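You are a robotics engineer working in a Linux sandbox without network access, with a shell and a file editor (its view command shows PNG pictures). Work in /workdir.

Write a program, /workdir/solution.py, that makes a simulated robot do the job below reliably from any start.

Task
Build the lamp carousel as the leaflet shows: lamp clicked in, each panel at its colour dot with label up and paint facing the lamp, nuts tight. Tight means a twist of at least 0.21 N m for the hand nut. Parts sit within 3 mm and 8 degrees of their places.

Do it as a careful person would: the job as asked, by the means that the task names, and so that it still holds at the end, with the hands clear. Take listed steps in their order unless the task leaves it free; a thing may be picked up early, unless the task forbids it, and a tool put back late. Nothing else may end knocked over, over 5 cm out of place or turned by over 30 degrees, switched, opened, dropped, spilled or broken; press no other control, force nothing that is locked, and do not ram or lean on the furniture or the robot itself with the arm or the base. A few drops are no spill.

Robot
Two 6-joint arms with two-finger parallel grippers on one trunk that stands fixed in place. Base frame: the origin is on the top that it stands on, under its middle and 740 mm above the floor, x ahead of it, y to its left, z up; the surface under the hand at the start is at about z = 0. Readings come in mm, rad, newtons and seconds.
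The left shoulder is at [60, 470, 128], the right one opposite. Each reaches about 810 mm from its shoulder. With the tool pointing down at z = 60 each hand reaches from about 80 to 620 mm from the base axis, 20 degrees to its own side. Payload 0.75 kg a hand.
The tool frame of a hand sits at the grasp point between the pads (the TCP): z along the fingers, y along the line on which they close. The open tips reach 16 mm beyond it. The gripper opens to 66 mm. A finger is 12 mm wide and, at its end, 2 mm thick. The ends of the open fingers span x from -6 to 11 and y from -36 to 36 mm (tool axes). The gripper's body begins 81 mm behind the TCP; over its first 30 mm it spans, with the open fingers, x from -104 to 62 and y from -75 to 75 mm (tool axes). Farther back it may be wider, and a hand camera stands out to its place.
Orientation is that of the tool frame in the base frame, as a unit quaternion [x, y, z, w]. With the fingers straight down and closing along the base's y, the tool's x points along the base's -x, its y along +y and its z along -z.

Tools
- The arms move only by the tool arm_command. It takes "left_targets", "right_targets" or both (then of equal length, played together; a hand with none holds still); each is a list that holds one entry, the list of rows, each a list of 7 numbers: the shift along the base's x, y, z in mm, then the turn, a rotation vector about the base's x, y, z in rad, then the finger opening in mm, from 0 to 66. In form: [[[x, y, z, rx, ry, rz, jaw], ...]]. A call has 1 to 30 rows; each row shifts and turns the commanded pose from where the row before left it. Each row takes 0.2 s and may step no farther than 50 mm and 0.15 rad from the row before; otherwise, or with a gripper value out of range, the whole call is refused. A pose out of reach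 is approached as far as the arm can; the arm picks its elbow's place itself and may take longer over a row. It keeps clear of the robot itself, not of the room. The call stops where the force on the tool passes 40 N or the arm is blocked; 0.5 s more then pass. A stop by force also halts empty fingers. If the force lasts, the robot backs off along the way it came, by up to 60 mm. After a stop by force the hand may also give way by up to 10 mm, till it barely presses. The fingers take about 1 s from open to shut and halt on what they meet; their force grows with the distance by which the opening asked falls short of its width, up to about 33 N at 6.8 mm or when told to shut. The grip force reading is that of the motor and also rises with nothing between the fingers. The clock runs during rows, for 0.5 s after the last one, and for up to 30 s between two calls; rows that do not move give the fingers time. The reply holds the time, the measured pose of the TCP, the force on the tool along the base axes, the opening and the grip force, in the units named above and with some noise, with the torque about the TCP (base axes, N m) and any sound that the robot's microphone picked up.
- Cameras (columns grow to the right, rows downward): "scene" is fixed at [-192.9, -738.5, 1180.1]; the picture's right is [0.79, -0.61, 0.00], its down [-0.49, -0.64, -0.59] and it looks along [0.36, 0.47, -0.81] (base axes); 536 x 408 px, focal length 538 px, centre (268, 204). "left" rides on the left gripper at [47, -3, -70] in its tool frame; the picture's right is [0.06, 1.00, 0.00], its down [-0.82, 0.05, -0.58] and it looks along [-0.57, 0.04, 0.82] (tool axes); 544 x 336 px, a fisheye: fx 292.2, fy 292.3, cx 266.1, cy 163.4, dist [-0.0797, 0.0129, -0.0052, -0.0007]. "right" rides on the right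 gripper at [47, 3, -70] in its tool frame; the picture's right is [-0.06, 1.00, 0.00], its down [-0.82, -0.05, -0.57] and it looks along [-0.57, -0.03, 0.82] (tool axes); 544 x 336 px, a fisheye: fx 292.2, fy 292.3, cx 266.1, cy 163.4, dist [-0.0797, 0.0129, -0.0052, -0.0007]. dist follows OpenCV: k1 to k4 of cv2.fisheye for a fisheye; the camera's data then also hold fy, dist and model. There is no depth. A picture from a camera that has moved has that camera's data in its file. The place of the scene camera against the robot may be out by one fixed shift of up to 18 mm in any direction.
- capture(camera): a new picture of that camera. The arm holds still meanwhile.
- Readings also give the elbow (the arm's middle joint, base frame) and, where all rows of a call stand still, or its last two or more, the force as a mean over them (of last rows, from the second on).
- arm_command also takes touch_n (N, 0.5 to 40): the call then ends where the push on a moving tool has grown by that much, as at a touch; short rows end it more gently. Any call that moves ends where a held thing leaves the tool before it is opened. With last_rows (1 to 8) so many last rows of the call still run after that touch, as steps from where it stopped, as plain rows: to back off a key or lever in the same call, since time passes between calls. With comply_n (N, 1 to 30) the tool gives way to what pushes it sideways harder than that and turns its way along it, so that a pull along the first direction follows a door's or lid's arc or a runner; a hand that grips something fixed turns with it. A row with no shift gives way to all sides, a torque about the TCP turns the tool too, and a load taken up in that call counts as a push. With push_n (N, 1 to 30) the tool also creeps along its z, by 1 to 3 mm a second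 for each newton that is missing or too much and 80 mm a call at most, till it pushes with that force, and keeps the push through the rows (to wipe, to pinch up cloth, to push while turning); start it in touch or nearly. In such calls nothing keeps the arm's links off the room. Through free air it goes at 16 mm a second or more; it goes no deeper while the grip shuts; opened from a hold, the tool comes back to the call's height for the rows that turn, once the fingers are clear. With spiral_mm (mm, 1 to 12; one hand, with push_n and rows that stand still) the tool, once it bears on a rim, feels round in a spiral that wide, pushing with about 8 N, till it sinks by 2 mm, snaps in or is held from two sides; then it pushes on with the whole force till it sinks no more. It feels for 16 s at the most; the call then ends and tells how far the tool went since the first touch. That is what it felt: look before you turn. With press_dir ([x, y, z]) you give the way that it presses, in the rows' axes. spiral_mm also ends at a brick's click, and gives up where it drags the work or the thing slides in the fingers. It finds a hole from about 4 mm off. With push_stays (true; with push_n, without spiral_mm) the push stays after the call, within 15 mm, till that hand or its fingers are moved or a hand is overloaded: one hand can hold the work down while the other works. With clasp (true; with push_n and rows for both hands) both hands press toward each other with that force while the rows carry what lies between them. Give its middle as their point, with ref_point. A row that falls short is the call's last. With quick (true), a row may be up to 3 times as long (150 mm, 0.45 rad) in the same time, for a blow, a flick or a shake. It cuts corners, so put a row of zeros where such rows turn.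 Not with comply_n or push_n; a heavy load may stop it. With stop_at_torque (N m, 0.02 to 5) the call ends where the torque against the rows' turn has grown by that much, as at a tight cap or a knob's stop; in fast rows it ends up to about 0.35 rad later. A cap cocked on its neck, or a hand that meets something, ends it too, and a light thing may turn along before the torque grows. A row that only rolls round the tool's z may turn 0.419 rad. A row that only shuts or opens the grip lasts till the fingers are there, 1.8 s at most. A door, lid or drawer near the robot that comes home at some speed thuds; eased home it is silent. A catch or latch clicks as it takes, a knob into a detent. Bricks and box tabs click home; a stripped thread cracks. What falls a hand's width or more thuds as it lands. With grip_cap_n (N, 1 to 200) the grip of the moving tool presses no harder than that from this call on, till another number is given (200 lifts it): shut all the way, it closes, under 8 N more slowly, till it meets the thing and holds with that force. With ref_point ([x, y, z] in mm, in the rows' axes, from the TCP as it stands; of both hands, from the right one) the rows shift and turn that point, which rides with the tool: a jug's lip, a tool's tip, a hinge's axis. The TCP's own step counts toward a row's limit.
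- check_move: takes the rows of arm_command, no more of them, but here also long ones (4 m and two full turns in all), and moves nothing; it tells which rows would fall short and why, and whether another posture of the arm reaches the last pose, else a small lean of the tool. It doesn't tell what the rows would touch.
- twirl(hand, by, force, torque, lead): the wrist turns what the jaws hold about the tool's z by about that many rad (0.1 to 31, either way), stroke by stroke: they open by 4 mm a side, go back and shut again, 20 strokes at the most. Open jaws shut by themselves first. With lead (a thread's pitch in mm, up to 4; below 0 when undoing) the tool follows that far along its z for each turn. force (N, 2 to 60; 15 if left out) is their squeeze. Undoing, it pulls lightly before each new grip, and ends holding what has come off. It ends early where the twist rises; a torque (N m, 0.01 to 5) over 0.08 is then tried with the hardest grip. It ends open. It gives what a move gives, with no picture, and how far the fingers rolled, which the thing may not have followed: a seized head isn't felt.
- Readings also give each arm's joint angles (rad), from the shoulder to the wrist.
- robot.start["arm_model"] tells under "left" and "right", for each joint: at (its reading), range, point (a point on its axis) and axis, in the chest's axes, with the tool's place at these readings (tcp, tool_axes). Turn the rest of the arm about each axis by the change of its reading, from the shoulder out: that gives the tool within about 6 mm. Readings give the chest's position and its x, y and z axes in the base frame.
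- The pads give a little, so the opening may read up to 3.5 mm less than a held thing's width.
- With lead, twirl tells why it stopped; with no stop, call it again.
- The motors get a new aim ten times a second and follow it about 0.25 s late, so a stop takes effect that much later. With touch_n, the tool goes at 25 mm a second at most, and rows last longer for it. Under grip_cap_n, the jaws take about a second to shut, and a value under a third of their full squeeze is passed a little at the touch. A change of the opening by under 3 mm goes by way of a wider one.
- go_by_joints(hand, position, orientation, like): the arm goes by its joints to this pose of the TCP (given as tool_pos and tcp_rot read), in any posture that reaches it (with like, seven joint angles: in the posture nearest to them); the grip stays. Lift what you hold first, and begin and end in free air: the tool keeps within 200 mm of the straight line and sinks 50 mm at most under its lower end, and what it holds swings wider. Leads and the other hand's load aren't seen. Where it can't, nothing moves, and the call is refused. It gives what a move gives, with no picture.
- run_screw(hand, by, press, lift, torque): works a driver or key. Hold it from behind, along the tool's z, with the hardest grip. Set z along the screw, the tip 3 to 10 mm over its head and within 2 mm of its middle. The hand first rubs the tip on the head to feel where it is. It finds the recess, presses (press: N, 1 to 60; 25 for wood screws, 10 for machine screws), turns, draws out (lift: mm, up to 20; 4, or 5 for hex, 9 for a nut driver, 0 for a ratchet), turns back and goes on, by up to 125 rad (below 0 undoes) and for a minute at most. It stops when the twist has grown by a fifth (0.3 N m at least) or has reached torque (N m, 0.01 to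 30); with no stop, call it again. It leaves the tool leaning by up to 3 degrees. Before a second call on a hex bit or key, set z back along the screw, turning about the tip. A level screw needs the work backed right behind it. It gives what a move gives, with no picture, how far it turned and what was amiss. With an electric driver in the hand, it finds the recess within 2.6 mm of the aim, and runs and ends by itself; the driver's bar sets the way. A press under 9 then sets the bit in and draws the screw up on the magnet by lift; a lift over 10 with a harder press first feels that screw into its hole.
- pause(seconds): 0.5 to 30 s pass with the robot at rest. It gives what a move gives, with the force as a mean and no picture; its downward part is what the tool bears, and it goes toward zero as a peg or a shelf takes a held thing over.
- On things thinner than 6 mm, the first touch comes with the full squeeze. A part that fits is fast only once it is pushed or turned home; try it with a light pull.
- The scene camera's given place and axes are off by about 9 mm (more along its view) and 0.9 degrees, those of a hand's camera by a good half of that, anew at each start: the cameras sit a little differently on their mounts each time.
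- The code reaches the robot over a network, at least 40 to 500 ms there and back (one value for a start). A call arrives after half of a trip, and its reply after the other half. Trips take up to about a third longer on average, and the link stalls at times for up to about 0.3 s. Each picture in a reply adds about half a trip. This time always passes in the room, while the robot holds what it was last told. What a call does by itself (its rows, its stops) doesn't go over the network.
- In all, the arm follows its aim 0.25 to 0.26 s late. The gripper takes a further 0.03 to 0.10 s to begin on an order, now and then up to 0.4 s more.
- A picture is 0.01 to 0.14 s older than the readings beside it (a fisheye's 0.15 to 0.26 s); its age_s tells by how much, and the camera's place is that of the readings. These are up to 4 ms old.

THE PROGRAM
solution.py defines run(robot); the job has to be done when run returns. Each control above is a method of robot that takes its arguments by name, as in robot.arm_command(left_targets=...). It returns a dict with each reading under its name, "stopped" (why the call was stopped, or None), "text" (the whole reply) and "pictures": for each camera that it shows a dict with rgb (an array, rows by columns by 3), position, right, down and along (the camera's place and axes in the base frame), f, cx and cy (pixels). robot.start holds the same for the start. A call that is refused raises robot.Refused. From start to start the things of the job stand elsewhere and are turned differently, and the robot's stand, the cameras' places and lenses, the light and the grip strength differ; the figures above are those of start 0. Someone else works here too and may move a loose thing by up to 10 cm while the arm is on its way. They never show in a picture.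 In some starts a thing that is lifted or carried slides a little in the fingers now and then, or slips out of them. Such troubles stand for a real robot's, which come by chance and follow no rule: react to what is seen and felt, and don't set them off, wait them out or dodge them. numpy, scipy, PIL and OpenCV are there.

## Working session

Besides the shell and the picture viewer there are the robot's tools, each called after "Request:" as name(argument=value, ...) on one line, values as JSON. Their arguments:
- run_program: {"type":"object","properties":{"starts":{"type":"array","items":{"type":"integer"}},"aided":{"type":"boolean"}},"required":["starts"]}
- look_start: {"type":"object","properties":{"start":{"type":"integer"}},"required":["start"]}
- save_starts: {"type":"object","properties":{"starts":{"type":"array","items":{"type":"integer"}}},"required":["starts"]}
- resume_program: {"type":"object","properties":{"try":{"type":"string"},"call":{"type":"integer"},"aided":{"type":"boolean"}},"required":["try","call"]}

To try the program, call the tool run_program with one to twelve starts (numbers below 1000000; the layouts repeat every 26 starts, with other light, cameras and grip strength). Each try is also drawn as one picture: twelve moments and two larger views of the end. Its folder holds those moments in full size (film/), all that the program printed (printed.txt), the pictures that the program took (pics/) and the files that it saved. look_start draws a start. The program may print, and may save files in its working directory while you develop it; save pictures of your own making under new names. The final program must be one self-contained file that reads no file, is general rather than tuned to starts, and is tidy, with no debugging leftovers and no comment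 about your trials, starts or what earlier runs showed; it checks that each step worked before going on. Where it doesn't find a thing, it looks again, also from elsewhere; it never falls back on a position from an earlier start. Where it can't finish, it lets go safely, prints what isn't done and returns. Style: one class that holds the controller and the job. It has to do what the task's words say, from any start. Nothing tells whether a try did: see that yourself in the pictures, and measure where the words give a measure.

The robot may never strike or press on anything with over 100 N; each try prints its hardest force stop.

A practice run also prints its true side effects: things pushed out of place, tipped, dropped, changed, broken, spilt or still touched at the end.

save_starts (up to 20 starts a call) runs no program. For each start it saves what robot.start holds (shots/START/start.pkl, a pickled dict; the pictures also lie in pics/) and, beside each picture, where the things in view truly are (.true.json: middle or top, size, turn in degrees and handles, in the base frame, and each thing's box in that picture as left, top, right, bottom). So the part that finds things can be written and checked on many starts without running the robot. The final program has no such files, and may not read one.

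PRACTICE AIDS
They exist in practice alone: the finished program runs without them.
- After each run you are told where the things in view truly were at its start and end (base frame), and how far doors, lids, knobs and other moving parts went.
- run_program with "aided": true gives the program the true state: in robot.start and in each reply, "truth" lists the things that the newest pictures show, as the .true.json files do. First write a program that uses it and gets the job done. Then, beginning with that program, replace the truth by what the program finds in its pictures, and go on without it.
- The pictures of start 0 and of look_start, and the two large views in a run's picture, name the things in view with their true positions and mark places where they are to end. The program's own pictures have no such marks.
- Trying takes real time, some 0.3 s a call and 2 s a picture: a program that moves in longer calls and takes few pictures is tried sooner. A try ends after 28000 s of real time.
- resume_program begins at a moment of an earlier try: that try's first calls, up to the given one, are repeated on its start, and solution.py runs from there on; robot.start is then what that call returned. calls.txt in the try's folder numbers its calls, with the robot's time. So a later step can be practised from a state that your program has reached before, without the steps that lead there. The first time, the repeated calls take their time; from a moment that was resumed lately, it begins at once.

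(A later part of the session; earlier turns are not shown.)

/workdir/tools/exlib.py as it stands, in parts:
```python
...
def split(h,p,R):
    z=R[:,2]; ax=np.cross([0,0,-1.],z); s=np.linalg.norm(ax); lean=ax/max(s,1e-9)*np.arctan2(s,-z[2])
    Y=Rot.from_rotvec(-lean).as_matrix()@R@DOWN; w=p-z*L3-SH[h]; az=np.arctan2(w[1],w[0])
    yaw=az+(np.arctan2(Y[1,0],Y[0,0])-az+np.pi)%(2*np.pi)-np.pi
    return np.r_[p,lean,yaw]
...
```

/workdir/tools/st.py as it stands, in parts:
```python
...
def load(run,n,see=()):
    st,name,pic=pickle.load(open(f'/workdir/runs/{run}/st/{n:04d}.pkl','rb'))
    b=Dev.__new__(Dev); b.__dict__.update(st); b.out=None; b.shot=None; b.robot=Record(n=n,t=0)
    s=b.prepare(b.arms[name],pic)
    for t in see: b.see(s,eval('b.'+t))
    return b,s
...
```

```bash
cd /workdir; cat src/b_vision.py; cat tools/dry.py
```

```text
# ---------------------------------------------------------------- pictures

# A cue is a mix of red, green and blue that is higher on a thing than beside it. An edge names two, and either may show.
CUES = {"light": lambda r, g, b: (r + g + b) / 3, "dark": lambda r, g, b: -(r + g + b) / 3, "warm": lambda r, g, b: 0.7 * (r - b),
        "blue": lambda r, g, b: b - (r + g) / 2, "red": lambda r, g, b: 0.7 * (r - g), "not mat": lambda r, g, b: r - 2 * g + b,
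        "glassy": lambda r, g, b: -6 * np.hypot(r - g + 25, b - g - 22), "vivid": lambda *rgb: np.ptp(rgb, 0),
        "dull": lambda *rgb: -np.ptp(rgb, 0)}
EITHER = ("light", "dark")
# A tint is a colour against the mat's, in logarithms: lightness, red against green, blue against green.
MAT, GREY = np.array([136., 168., 146.]), np.array([0.18, 0.11])
TINTS = {"mat": ((-0.5, 0.15), (-0.05, 0.06), (-0.04, 0.03)), "black": ((-3, -0.45), (0.08, 0.25), (0.02, 0.18)),
         "white": ((-0.05, 1), (0.14, 0.3), (0, 0.16)), "glassy": ((-0.35, -0.08), (-0.08, 0.06), (0.07, 0.16)),
         "amber": ((-0.9, -0.2), (0.15, 0.6), (-0.9, -0.22)), "blue": ((-1.1, -0.35), (-0.4, -0.1), (0.45, 0.8)),
         "red": ((-0.6, 0), (0.8, 1.5), (0, 0.25)), "pale": ((-0.45, 1), (0.09, 0.32), (-0.03, 0.2))}
HUES = {"yellow": -78, "blue": 117, "orange": -44, "green": -147, "purple": 60, "red": -4}


def edge_points(points, along, outward, cue):
    """Rows of a point, the way of its edge, the way off the thing, and two cues."""
    cues = [list(CUES).index(name) for name in ((cue, cue) if isinstance(cue, str) else cue)]
    return np.hstack([np.broadcast_to(part, (len(points), np.shape(part)[-1])) for part in (points, along, outward, cues)])


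def line(start, end, outward, cue, count, trim=0.06):
    start, way = np.array(start, float), np.subtract(end, start)
    return edge_points(start + np.linspace(trim, 1 - trim, count)[:, None] * way, unit(way), np.array(outward), cue)


def rim(radius, height, cue, count, centre=(0, 0)):
    """A level circle with the thing inside it, or with a negative radius the edge of a hole."""
    outward = spin(2, np.arange(count) * 2 * np.pi / count)[:, :3, 0]
    return edge_points(np.r_[centre, height] + radius * outward, np.cross(Z, outward), outward, cue)


def facing(edges, eye):
    """Which of the edges have their outward side turned to the eye."""
    return ((eye - edges[:, :3]) * edges[:, 6:9]).sum(1) > 0


def flanks(eye, radius, bottom, top, cue, count):
    """The two sides of an upright cylinder's outline."""
    if length(eye[:2]) < 1.05 * radius:
        return np.zeros((0, 11))
    turn = np.arccos(radius / length(eye[:2]))
    ways = [spin(2, heading(eye) + side * turn)[:3, 0] for side in (-1, 1)]
    return np.vstack([line(radius * way + bottom * Z, radius * way + top * Z, way, cue, count) for way in ways])


def end_arc(eye, radius, height, up, cue, count):
    """The part of a cylinder's top (up = 1) or bottom (up = -1) rim that belongs to its outline."""
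    edges = rim(radius, height, cue, count)
    edges = edges[facing(edges, eye) != (up * (eye[2] - height) > 0)]
    edges[:, 6:9] += up * Z
    return edges


def drum_outline(eye, radius, bottom, top, cue, around, along):
    return np.vstack([flanks(eye, radius, bottom, top, cue, along), end_arc(eye, radius, top, 1, cue, around),
                      end_arc(eye, radius, bottom, -1, cue, around)])


def box_outline(eye, solid, cue, spacing, creases=False):
    local, axes, out = apply(inverse(solid.frame), eye), np.eye(3), []
    for k, a, b in product(range(3), (-1, 1), (-1, 1)):
        i, j = (k + 1) % 3, (k + 2) % 3
        if 0 < int(a * local[i] > solid.half[i]) + (b * local[j] > solid.half[j]) < 2 + creases:
            outward, along = a * axes[i] + b * axes[j], axes[k] * solid.half[k]
            middle, count = outward * solid.half, int(2 * solid.half[k] / spacing) + 2
            out.append(line(middle - along, middle + along, outward, cue, count, 0.6 / count))
    return moved(solid.frame, np.vstack(out + [np.zeros((0, 11))]))


def moved(frame, edges):
    turn = frame[:3, :3].T
    return np.hstack([apply(frame, edges[:, :3]), edges[:, 3:6] @ turn, edges[:, 6:9] @ turn, edges[:, 9:]])


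def project(lens, points):
    """Pixels of points that are given in a fisheye camera's frame."""
    aside = np.maximum(np.hypot(points[..., 0], points[..., 1]), 1e-9)
    angle = np.arctan2(aside, points[..., 2])
    scale = angle * np.polyval([*lens["dist"][::-1], 1], np.minimum(angle, 1.3) ** 2) / aside
    return points[..., :2] * scale[..., None] * (lens["f"], lens["fy"]) + (lens["cx"], lens["cy"])


def pixel_rays(lens, pixels):
    aside = (pixels - (lens["cx"], lens["cy"])) / (lens["f"], lens["fy"]) + 1e-9
    angle = length(aside)
    for _ in range(3):
        angle = length(aside) / np.polyval([*lens["dist"][::-1], 1], angle ** 2)
    return np.c_[unit(aside) * np.sin(angle)[:, None], np.cos(angle)]


def mat_colour(rgb, otherwise):
    red, green, blue = rgb.transpose(2, 0, 1).astype(float)
    mat = rgb[(green > 1.12 * red) & (green < 1.45 * red) & (green > 1.02 * blue) & (green < 1.35 * blue) & (green > 80)]
    return np.median(mat, 0) if len(mat) > 4000 else otherwise


def tints_of(rgb):
    red, green, blue = (np.log((rgb[..., k] / float(MAT[k]) + 0.08) / 1.08) for k in range(3))
    return np.array([(red + green + blue) / 3, red - green, blue - green])


def likeness(tints, name):
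    return np.exp(-sum(((tint - np.clip(tint, *limits)) / soft) ** 2 for tint, limits, soft in zip(tints, TINTS[name], (0.1, 0.04, 0.03))))


def paint_likeness(tints, name):
    colour = np.stack(tints[1:], -1) - GREY
    miss = wrapped(heading(colour) - HUES.get(name.split()[0], 0) * DEG)
    return np.exp(-(miss / 0.4) ** 4) * np.clip((length(colour) - 0.25) / 0.12, 0, 1)


def develop(picture, mat):
    """A picture, balanced on the mat's colour, and the part of it that is of use."""
    rgb = cv2.GaussianBlur((picture["rgb"] * MAT / mat).astype(np.float32), (0, 0), 0.6)
    rows, columns = np.indices(rgb.shape[:2])
    free = np.hypot(columns - picture["cx"], rows - picture["cy"]) < 278
    free[:3] = free[-3:] = free[:, :3] = free[:, -3:] = False
    return Record(lens=picture, rgb=rgb, free=free)


def sample(image, pixels):
    return cv2.remap(image, pixels.astype(np.float32), None, cv2.INTER_LINEAR, borderMode=cv2.BORDER_REPLICATE)


def gradient(plane, blur):
    soft = cv2.GaussianBlur(plane, (0, 0), blur) * (blur / 50)
    return np.dstack([cv2.Sobel(soft, -1, 1, 0), cv2.Sobel(soft, -1, 0, 1)]).view(np.complex64)[..., 0]


def in_view(shot, pixels):
    column, row = (np.clip(pixels[..., k] + 0.5, 0, size - 1).astype(int) for k, size in enumerate(shot.free.shape[::-1]))
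    return shot.free[row, column]


def edge_geometry(shot, edges, frame):
    """The pixels of edge points, their outward normals there, and how the pixels move with a twist of the thing."""
    points = apply(frame, edges[:, :3])
    pixels = project(shot.lens, points)
    slope = np.stack([(project(shot.lens, points + 0.05 * axis) - pixels) / 0.05 for axis in frame[:3, :3].T], -1)
    along = unit((slope @ edges[:, 3:6, None])[..., 0])
    normals = along[:, ::-1] * (1, -1)
    normals *= np.where(((slope @ edges[:, 6:9, None])[..., 0] * normals).sum(1) < 0, -1, 1)[:, None]
    return pixels, normals, np.concatenate([slope, np.cross(edges[:, None, :3], slope)], 2)


def edge_offsets(shot, edges, pixels, normals, reach):
    """How far along its normal the best edge lies from each point, and how strong it is."""
    steps = np.arange(-reach - 1, reach + 1.1, 0.5)
    spots = pixels[:, None] + steps[:, None] * normals[:, None]
    colours = sum(sample(shot.rgb, spots + aside * normals[:, None, ::-1] * (1, -1)) for aside in (-1, 0, 1)) / 3
    profiles, each = np.array([cue(*cv2.split(colours)) for cue in CUES.values()]), np.arange(len(edges))
    profiles = profiles[edges[:, 9:].T.astype(int), each]
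    fall, steps = (profiles[..., :-2] - profiles[..., 2:]).max(0), steps[1:-1]
    peaks = (fall[:, 1:-1] >= fall[:, 2:]) & (fall[:, 1:-1] > fall[:, :-2])
    worth = peaks * np.sqrt(np.maximum(fall[:, 1:-1], 0)) * np.exp(-0.5 * (steps[1:-1] / reach) ** 2)
    best = worth.argmax(1) + 1
    before, peak, after = (fall[each, best + k] for k in (-1, 0, 1))
    offsets = steps[best] + np.clip(0.25 * (before - after) / np.minimum(before - 2 * peak + after, -1e-6), -0.5, 0.5)
    return offsets, np.clip((peak - 2.5) / 5, 0, 1) * (worth.max(1) > 0)


def rough_matches(shot, edges, frame, prior, rng):
    """A few likely twists of a thing, found by trying many that the prior allows."""
    edges = edges[np.unique(np.linspace(0, len(edges) - 1, 130).astype(int))]
    pixels, normals, slope = edge_geometry(shot, edges, frame)
    root = np.linalg.cholesky(prior)
    slope = (slope @ root).reshape(-1, 6)
    metric = slope.T @ slope / len(edges)
    scatter = np.sqrt(np.trace(metric))
    if scatter < 1:
        return [np.zeros(6)]
    height, width = shot.free.shape
    used, cues = np.unique(edges[:, 9:].T.astype(int), return_inverse=True)
    planes = [list(CUES.values())[cue](*cv2.split(shot.rgb)) for cue in used]
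    gradients = {blur: np.array([gradient(plane, blur) for plane in planes]) for blur in (2.2, 1.0)}
    inward = -(normals[:, 0] - 1j * normals[:, 1]).astype(np.complex64)
    tries = rng.normal(size=(int(np.clip(25 * scatter ** 2, 400, 5000)), 6)) * 1.3
    stages = ((2.2, 3.0), (2.2, 2.0), (2.2, 1.2), (1.0, 0.8), (1.0, 0.5), (1.0, 0))
    for blur, step in stages[0 if scatter > 4 else 2:]:
        column, row = (np.clip(pixels[:, k] + 0.5 + tries @ slope[k::2].T, 0, size - 1).astype(int) for k, size in enumerate((width, height)))
        answer = np.maximum(*[(gradients[blur][cue, row, column] * inward).real for cue in cues.reshape(2, -1)])
        score = 60 * (answer / (1 + abs(answer)) * shot.free[row, column]).mean(1) - 0.5 * (tries ** 2).sum(1)
        tries, kept = tries[np.argsort(-score)], []
        while len(tries) and len(kept) < (12 if step > 1 else 4):
            kept.append(tries[0])
            apart = tries - tries[0]
            tries = tries[(apart @ metric * apart).sum(1) > max(step, 1.3) ** 2]
        if step:
            jitter = np.linalg.cholesky(np.linalg.inv(metric / step ** 2 + 3 * np.eye(6)))
            tries = np.vstack([kept, np.repeat(kept, 600 // len(kept), 0) + rng.normal(size=(600 // len(kept) * len(kept), 6)) @ jitter.T * 0.7])
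    return [root @ twist for twist in kept[:3]]


def edge_news(slope, normals, weight, offsets):
    """What offsets of edge points tell about a twist. Blur and light shift whole outlines, which is allowed for."""
    angle = heading(normals)
    bias = np.c_[1.5 + 0 * angle, 0.25 * np.stack([wave(k * angle) for wave in (np.cos, np.sin) for k in (1, 2)], 1)]
    both = np.c_[(normals[:, None] @ slope)[:, 0], offsets, bias]
    sums = both.T @ (both * weight[:, None]) * min(1, 6 / np.sqrt(len(both))) / 0.35 ** 2
    taken = np.linalg.solve(sums[7:, 7:] + np.eye(5), sums[7:, :7])
    sums = sums[:7, :7] - sums[:7, 7:] @ taken
    return sums[:6, :6], sums[:6, 6], both[:, :7] - bias @ taken


def fine_match(shot, edges, frame, prior, twist, reaches):
    """The twist that lays the edges best on the picture, what the picture says about it, and the share that fits."""
    belief = np.linalg.inv(prior)
    for reach in reaches:
        pixels, normals, slope = edge_geometry(shot, edges, frame @ from_twist(twist))
        offsets, strength = edge_offsets(shot, edges, pixels, normals, reach)
        strength, miss = strength * in_view(shot, pixels), offsets
        for _ in range(3):
            news, pull, rest = edge_news(slope, normals, strength / (1 + (miss / (0.4 * reach)) ** 2) ** 2, offsets)
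            step = np.linalg.solve(news + belief, pull - belief @ twist)
            miss = rest @ np.r_[-step, 1]
        twist = twist + step
    fits, surprise = strength * np.exp(-(miss / 1.1) ** 4), twist @ belief @ twist
    return Record(twist=twist, news=news, fits=fits, share=fits.mean(), surprise=surprise, score=60 * fits.mean() - 0.5 * surprise)
# dry.py layouts... : the whole job against an ideal kinematic stand-in, to catch code errors and planning dead ends
import sys; sys.path.insert(0,'/workdir/tools')
from layouts import *
class Mock:
    Refused=KeyError
    def __init__(s,st):
        s.start=st; s.cmd={k:Builder.tool_reading(st,k) for k in SHOULDER}; s.q={k:solve_joints(k,s.cmd[k])[0] for k in SHOULDER}; s.w={k:66. for k in SHOULDER}; s.frozen=False; s.width=0; s.t=0; s.twist=0.06
    def reply(s):
        r={'stopped':None,'text':'','time_s':s.t,'heard':'snap'}
        for k in SHOULDER:
            T=chain(k,s.q[k])[-1]; r.update({k+'_tool_pos':T[:3,3].tolist(),k+'_tcp_rot':Rotation.from_matrix(T[:3,:3]).as_quat().tolist(),k+'_width':s.w[k],k+'_gripper_force':0,k+'_contact_force':[0,0,0],k+'_torque':[0,0,s.twist]})
        return r
    def arm_command(s,**kw):
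        for k in SHOULDER:
            rows=kw.get(k+'_targets',[[]])[0]; assert len(rows)<=30
            for row in rows:
                assert length(np.array(row[:3]))<=50 and length(np.array(row[3:6]))<=0.15,row
                s.cmd[k]=pose(Rotation.from_rotvec(row[3:6]).as_matrix()@s.cmd[k][:3,:3],s.cmd[k][:3,3]+row[:3]); a,m=solve_joints(k,s.cmd[k]); s.t+=0.2
                if m<0.8 or (a<JOINT_LOW-0.02).any() or (a>JOINT_HIGH+0.02).any(): s.bad.append((k,a.round(2).tolist(),round(m,1)))
                sag,fr=trailing(k,a)
                if not s.frozen: s.q[k]=np.clip(s.q[k],a-sag-fr,a-sag+fr)
                s.w[k]=row[6] if row[6]>0 else s.width
        s.t+=0.7; return s.reply()
    def go_by_joints(s,hand,position,orientation): return s.reply()
    def capture(s,camera): s.t+=0.4; return {}
class Dry(Dev):
    def snap(s,arm): s.robot.capture(camera=arm.name); return Record(arm=arm)
    def see(s,shot,thing,*a,**k):
        s.correct(thing,shot.arm.camera,np.zeros(6),np.diag(np.repeat([0.6,0.006],3)**-2.)); return True
    def shut_on(s,arm,thing,force): s.robot.r.width=HOLDS[thing.kind].width-0.5; Dev.shut_on(s,arm,thing,force)
    def slide(s,arm,way,*a,**k):
        s.robot.r.frozen=sys._getframe(1).f_code.co_name=='bites'; Dev.slide(s,arm,way,*a,**k); s.robot.r.frozen=False
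    def turn_nut(s,arm,nut,angle): s.robot.r.twist=0.06+np.clip(0.6*(nut.turned+angle-38),0,0.28); return Dev.turn_nut(s,arm,nut,angle)
    def survey(s): pass
    def real(s,t): pass
    def note(s,*a):
        if a[0]=='===': s.story.append(f'{a[1][:3]}:{a[2][0].upper()}{a[6]}({a[4]:.2f})'.replace('(0.','(.'))
        if a[0]=='MISHAP': s.story.append(f'!!{a[1]}'); raise LookupError(traceback.format_exc() if s.loud else 'mishap')
        if a[0]=='travel' and a[-1]: s.story.append('~')
        if s.loud: Dev.note(s,*a)
    def watch(s,*a):
        r=Dev.watch(s,*a)
        if not r: s.story.append('(no watch)')
        return r
def setup(k,loud=False):
    st,tr=layout(k); m=Mock(st); m.bad=[]; b=Dry(m); b.story=[]; b.loud=loud; b.from_truth(tr)
    for arm in b.arms.values():
        s=develop(st['pictures'][arm.name],MAT); s.arm=arm; arm.window=Record(lens=s.lens,free=s.free&~b.finger_mask(s,66))
    b.stand=b.add('ring stand',shift(0,0,-14)@b.ring.local@spin(2,45*DEG),np.zeros(6))
    pts=np.vstack([balls(placed(b.frame(t),SOLIDS[t.kind])) for t in b.things])
    for x in range(380,600,10):
        fr=shift(x,b.base.local[1,3]-75,0)
        if min((distance_to(so,pts[:,:3])-pts[:,3]).min() for so in placed(fr,SOLIDS['leaflet']))>25 and x>b.base.local[0,3]+143: break
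    b.add('leaflet',fr,np.zeros(6))
    while len(b.named('nut'))<3:
        p=b.rng.uniform((50,-350,0),(300,-150,0))
        if clearance((p+13*Z)[None,None],0,b.solids(),60)[0]>12.9 and min(distance_to(so,(p+13*Z)[None])[0] for so in b.solids())>45: b.add('nut',pose(place=p),(2,2,.02,1e-4,1e-4,.1)).seat=seat_on(None,pose(place=p),0)
    return b,m
if __name__=='__main__':
  for k in map(int,[a for a in sys.argv[1:] if a.isdigit()]):
    t0=time.process_time(); b,m=setup(k,'v' in sys.argv); Dev.quiet=not b.loud
    for arm in b.arms.values(): b.park(arm)
    b.work(); print(k,f'cpu{time.process_time()-t0:.0f} calls {b.robot.n} t{m.t:.0f}',' '.join(b.story),'BAD',len(m.bad),m.bad[:2],flush=True)
```

```bash
cd /workdir; cp -r src bak/src_6; grep -h "EVENT" runs/0*/dev.txt | grep -v "None)$" | sed 's/.*EVENT//' | sed 's/^ ([0-9]*,//' | cut -c1-170 | sort | uniq -c | sort -rn | head -20; ls runs | tail -30 | tr '\n' ' '; python3 - <<'E'
import pickle,glob
for f in sorted(glob.glob('/workdir/runs/0*/log.pkl')):
    try: L=pickle.load(open(f,'rb'))
    except Exception as e: continue
    for i,(n,name,k,r) in enumerate(L):
        if r.get('stopped') and 'force' not in r['stopped']:
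            print(f.split('/')[3],n,r['stopped'][:60],'w before',L[i-1][3].get('left_width'),L[i-1][3].get('right_width'),'after',r.get('left_width'),r.get('right_width'), r['left_tool_pos'], r['right_tool_pos'])
E
```

```text
      7  None, 'the twist at the wrist rose to the torque asked for')
      5  None, 'the jaws are shut, and hold nothing')
      2  None, 'the grip shut on nothing')
      2  None, 'the arm has no room for the strokes')
      2  None, 'stopped in row 4 (left hand): the held thing left the tool; the commanded pose is now the measured one')
      2  None, 'stopped in row 4 (left hand): the force on the tool passed its limit at 44 N (the readings are from after the stop); the commanded pose is now the measured one')
      2  None, 'stopped in row 4 (left hand): the force on the tool passed its limit at 43 N (the readings are from after the stop); the commanded pose is now the measured one')
      2  None, 'stopped in row 3 (right hand): the held thing left the tool; the commanded pose is now the measured one')
      2  None, 'stopped in row 2 (left hand): the held thing left the tool; the commanded pose is now the measured one')
      2  None, 'stopped in row 1 (right hand): the held thing left the tool; the commanded pose is now the measured one')
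      1  None, 'stopped in row 9 (right hand): the held thing left the tool; the commanded pose is now the measured one')
      1  None, 'stopped in row 8 (left hand): the held thing left the tool; the commanded pose is now the measured one')
      1  None, 'stopped in row 4 (right hand): the force on the tool passed its limit at 42 N (the readings are from after the stop); the commanded pose is now the measured one')
      1  None, 'stopped in row 4 (left hand): the force on the tool passed its limit at 40 N (the readings are from after the stop); the commanded pose is now the measured one')
      1  None, 'stopped in row 3 (left hand): the force on the tool passed its limit at 44 N (the readings are from after the stop); the commanded pose is now the measured one')
      1  None, 'stopped in row 3 (left hand): the force on the tool passed its limit at 43 N (the readings are from after the stop); the commanded pose is now the measured one')
      1  None, 'stopped in row 3 (left hand): the force on the tool passed its limit at 40 N (the readings are from after the stop); the commanded pose is now the measured one')
      1  None, 'stopped in row 20 (right hand): the torque grew by the amount asked; the commanded pose is now the measured one')
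      1  None, 'stopped in row 2 (right hand): the held thing left the tool; the commanded pose is now the measured one')
      1  None, 'stopped in row 19 (right hand): the torque grew by the amount asked; the commanded pose is now the measured one')
021_start59 021_start60 021_start61 021_start62 021_start63 021_start64 021_start65 021_start68 022_start102 022_start103 022_start78 022_start79 022_start81 022_start84 022_start85 022_start87 022_start89 022_start92 022_start95 022_start98 023_start102 023_start80 023_start83 023_start84 023_start87 023_start88 023_start92 023_start93 023_start94 023_start98 Traceback (most recent call last):
  File "<stdin>", line 5, in <module>
ValueError: not enough values to unpack (expected 4, got 3)
```

```bash
cd /workdir; python3 - <<'E'
import pickle,glob
for f in sorted(glob.glob('/workdir/runs/0*/log.pkl')):
    try: L=pickle.load(open(f,'rb'))
    except Exception as e: continue
    if not L or len(L[0])!=4: continue
    for i,(n,name,k,r) in enumerate(L):
        if r.get('stopped') and 'left the tool' in r['stopped']:
            s='left' if 'left hand' in r['stopped'] else 'right'
            j=i-1
            while s+'_width' not in L[j][3]: j-=1
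            print(f.split('/')[3],n,r['stopped'][:32],'w',L[j][3].get(s+'_width'),'->',r.get(s+'_width'), L[j][3][s+'_tool_pos'], r[s+'_tool_pos'], r.get('heard'))
E
```

```text
017_start1 103 stopped in row 13 (right hand):  w 2.1 -> 0.2 [369.0, -3.1, 159.8] [343.2, -46.7, 174.9] None
019_start43 296 stopped in row 1 (left hand): th w 26.2 -> 0.0 [388.3, 26.5, 186.1] [399.8, 32.3, 194.1] None
020_start27 365 stopped in row 4 (left hand): th w 7.4 -> 0.1 [368.8, 34.1, 167.0] [368.5, 35.5, 169.3] None
020_start27 541 stopped in row 9 (right hand): t w 13.9 -> 0.0 [250.1, -74.3, 177.1] [250.0, -76.8, 180.1] None
020_start44 199 stopped in row 4 (left hand): th w 46.5 -> 39.9 [350.6, 33.8, 156.0] [357.4, 35.4, 173.9] None
021_start57 701 stopped in row 8 (left hand): th w 26.5 -> 0.1 [344.0, 34.5, 171.3] [330.0, 25.6, 170.7] None
021_start57 1128 stopped in row 2 (right hand): t w 25.5 -> 0.0 [191.3, 29.1, 172.8] [191.3, 29.0, 175.5] None
021_start58 2101 stopped in row 3 (right hand): t w 18.8 -> 0.0 [188.2, -40.9, 177.4] [190.7, -42.4, 181.9] None
021_start58 2133 stopped in row 3 (right hand): t w 26.5 -> 0.2 [190.0, -26.8, 176.0] [188.7, -26.6, 189.1] None
021_start59 471 stopped in row 1 (right hand): t w 0.0 -> 0.0 [368.1, -228.2, 171.4] [368.1, -228.4, 172.3] None
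021_start61 1630 stopped in row 1 (right hand): t w 12.5 -> 0.0 [177.0, 39.5, 189.3] [177.1, 39.7, 189.3] thud
021_start62 701 stopped in row 10 (left hand): t w 36.9 -> 0.0 [458.3, 365.3, 37.8] [418.9, 310.8, 235.0] None
021_start63 457 stopped in row 1 (right hand): t w 0.0 -> 0.0 [282.1, -186.2, 171.2] [282.2, -183.6, 175.1] None
021_start68 385 stopped in row 12 (left hand): t w 1.9 -> 0.0 [273.5, 340.3, 155.9] [289.5, 181.4, 214.4] None
023_start80 278 stopped in row 17 (right hand):  w 26.8 -> 0.0 [164.9, -185.7, 32.7] [158.6, -98.2, 201.8] thud
023_start94 257 stopped in row 2 (left hand): th w 18.1 -> 0.0 [406.4, 58.5, 162.5] [409.7, 63.4, 163.3] None
023_start94 298 stopped in row 2 (left hand): th w 4.6 -> 0.0 [393.0, 54.9, 163.8] [396.8, 59.1, 164.2] None
```

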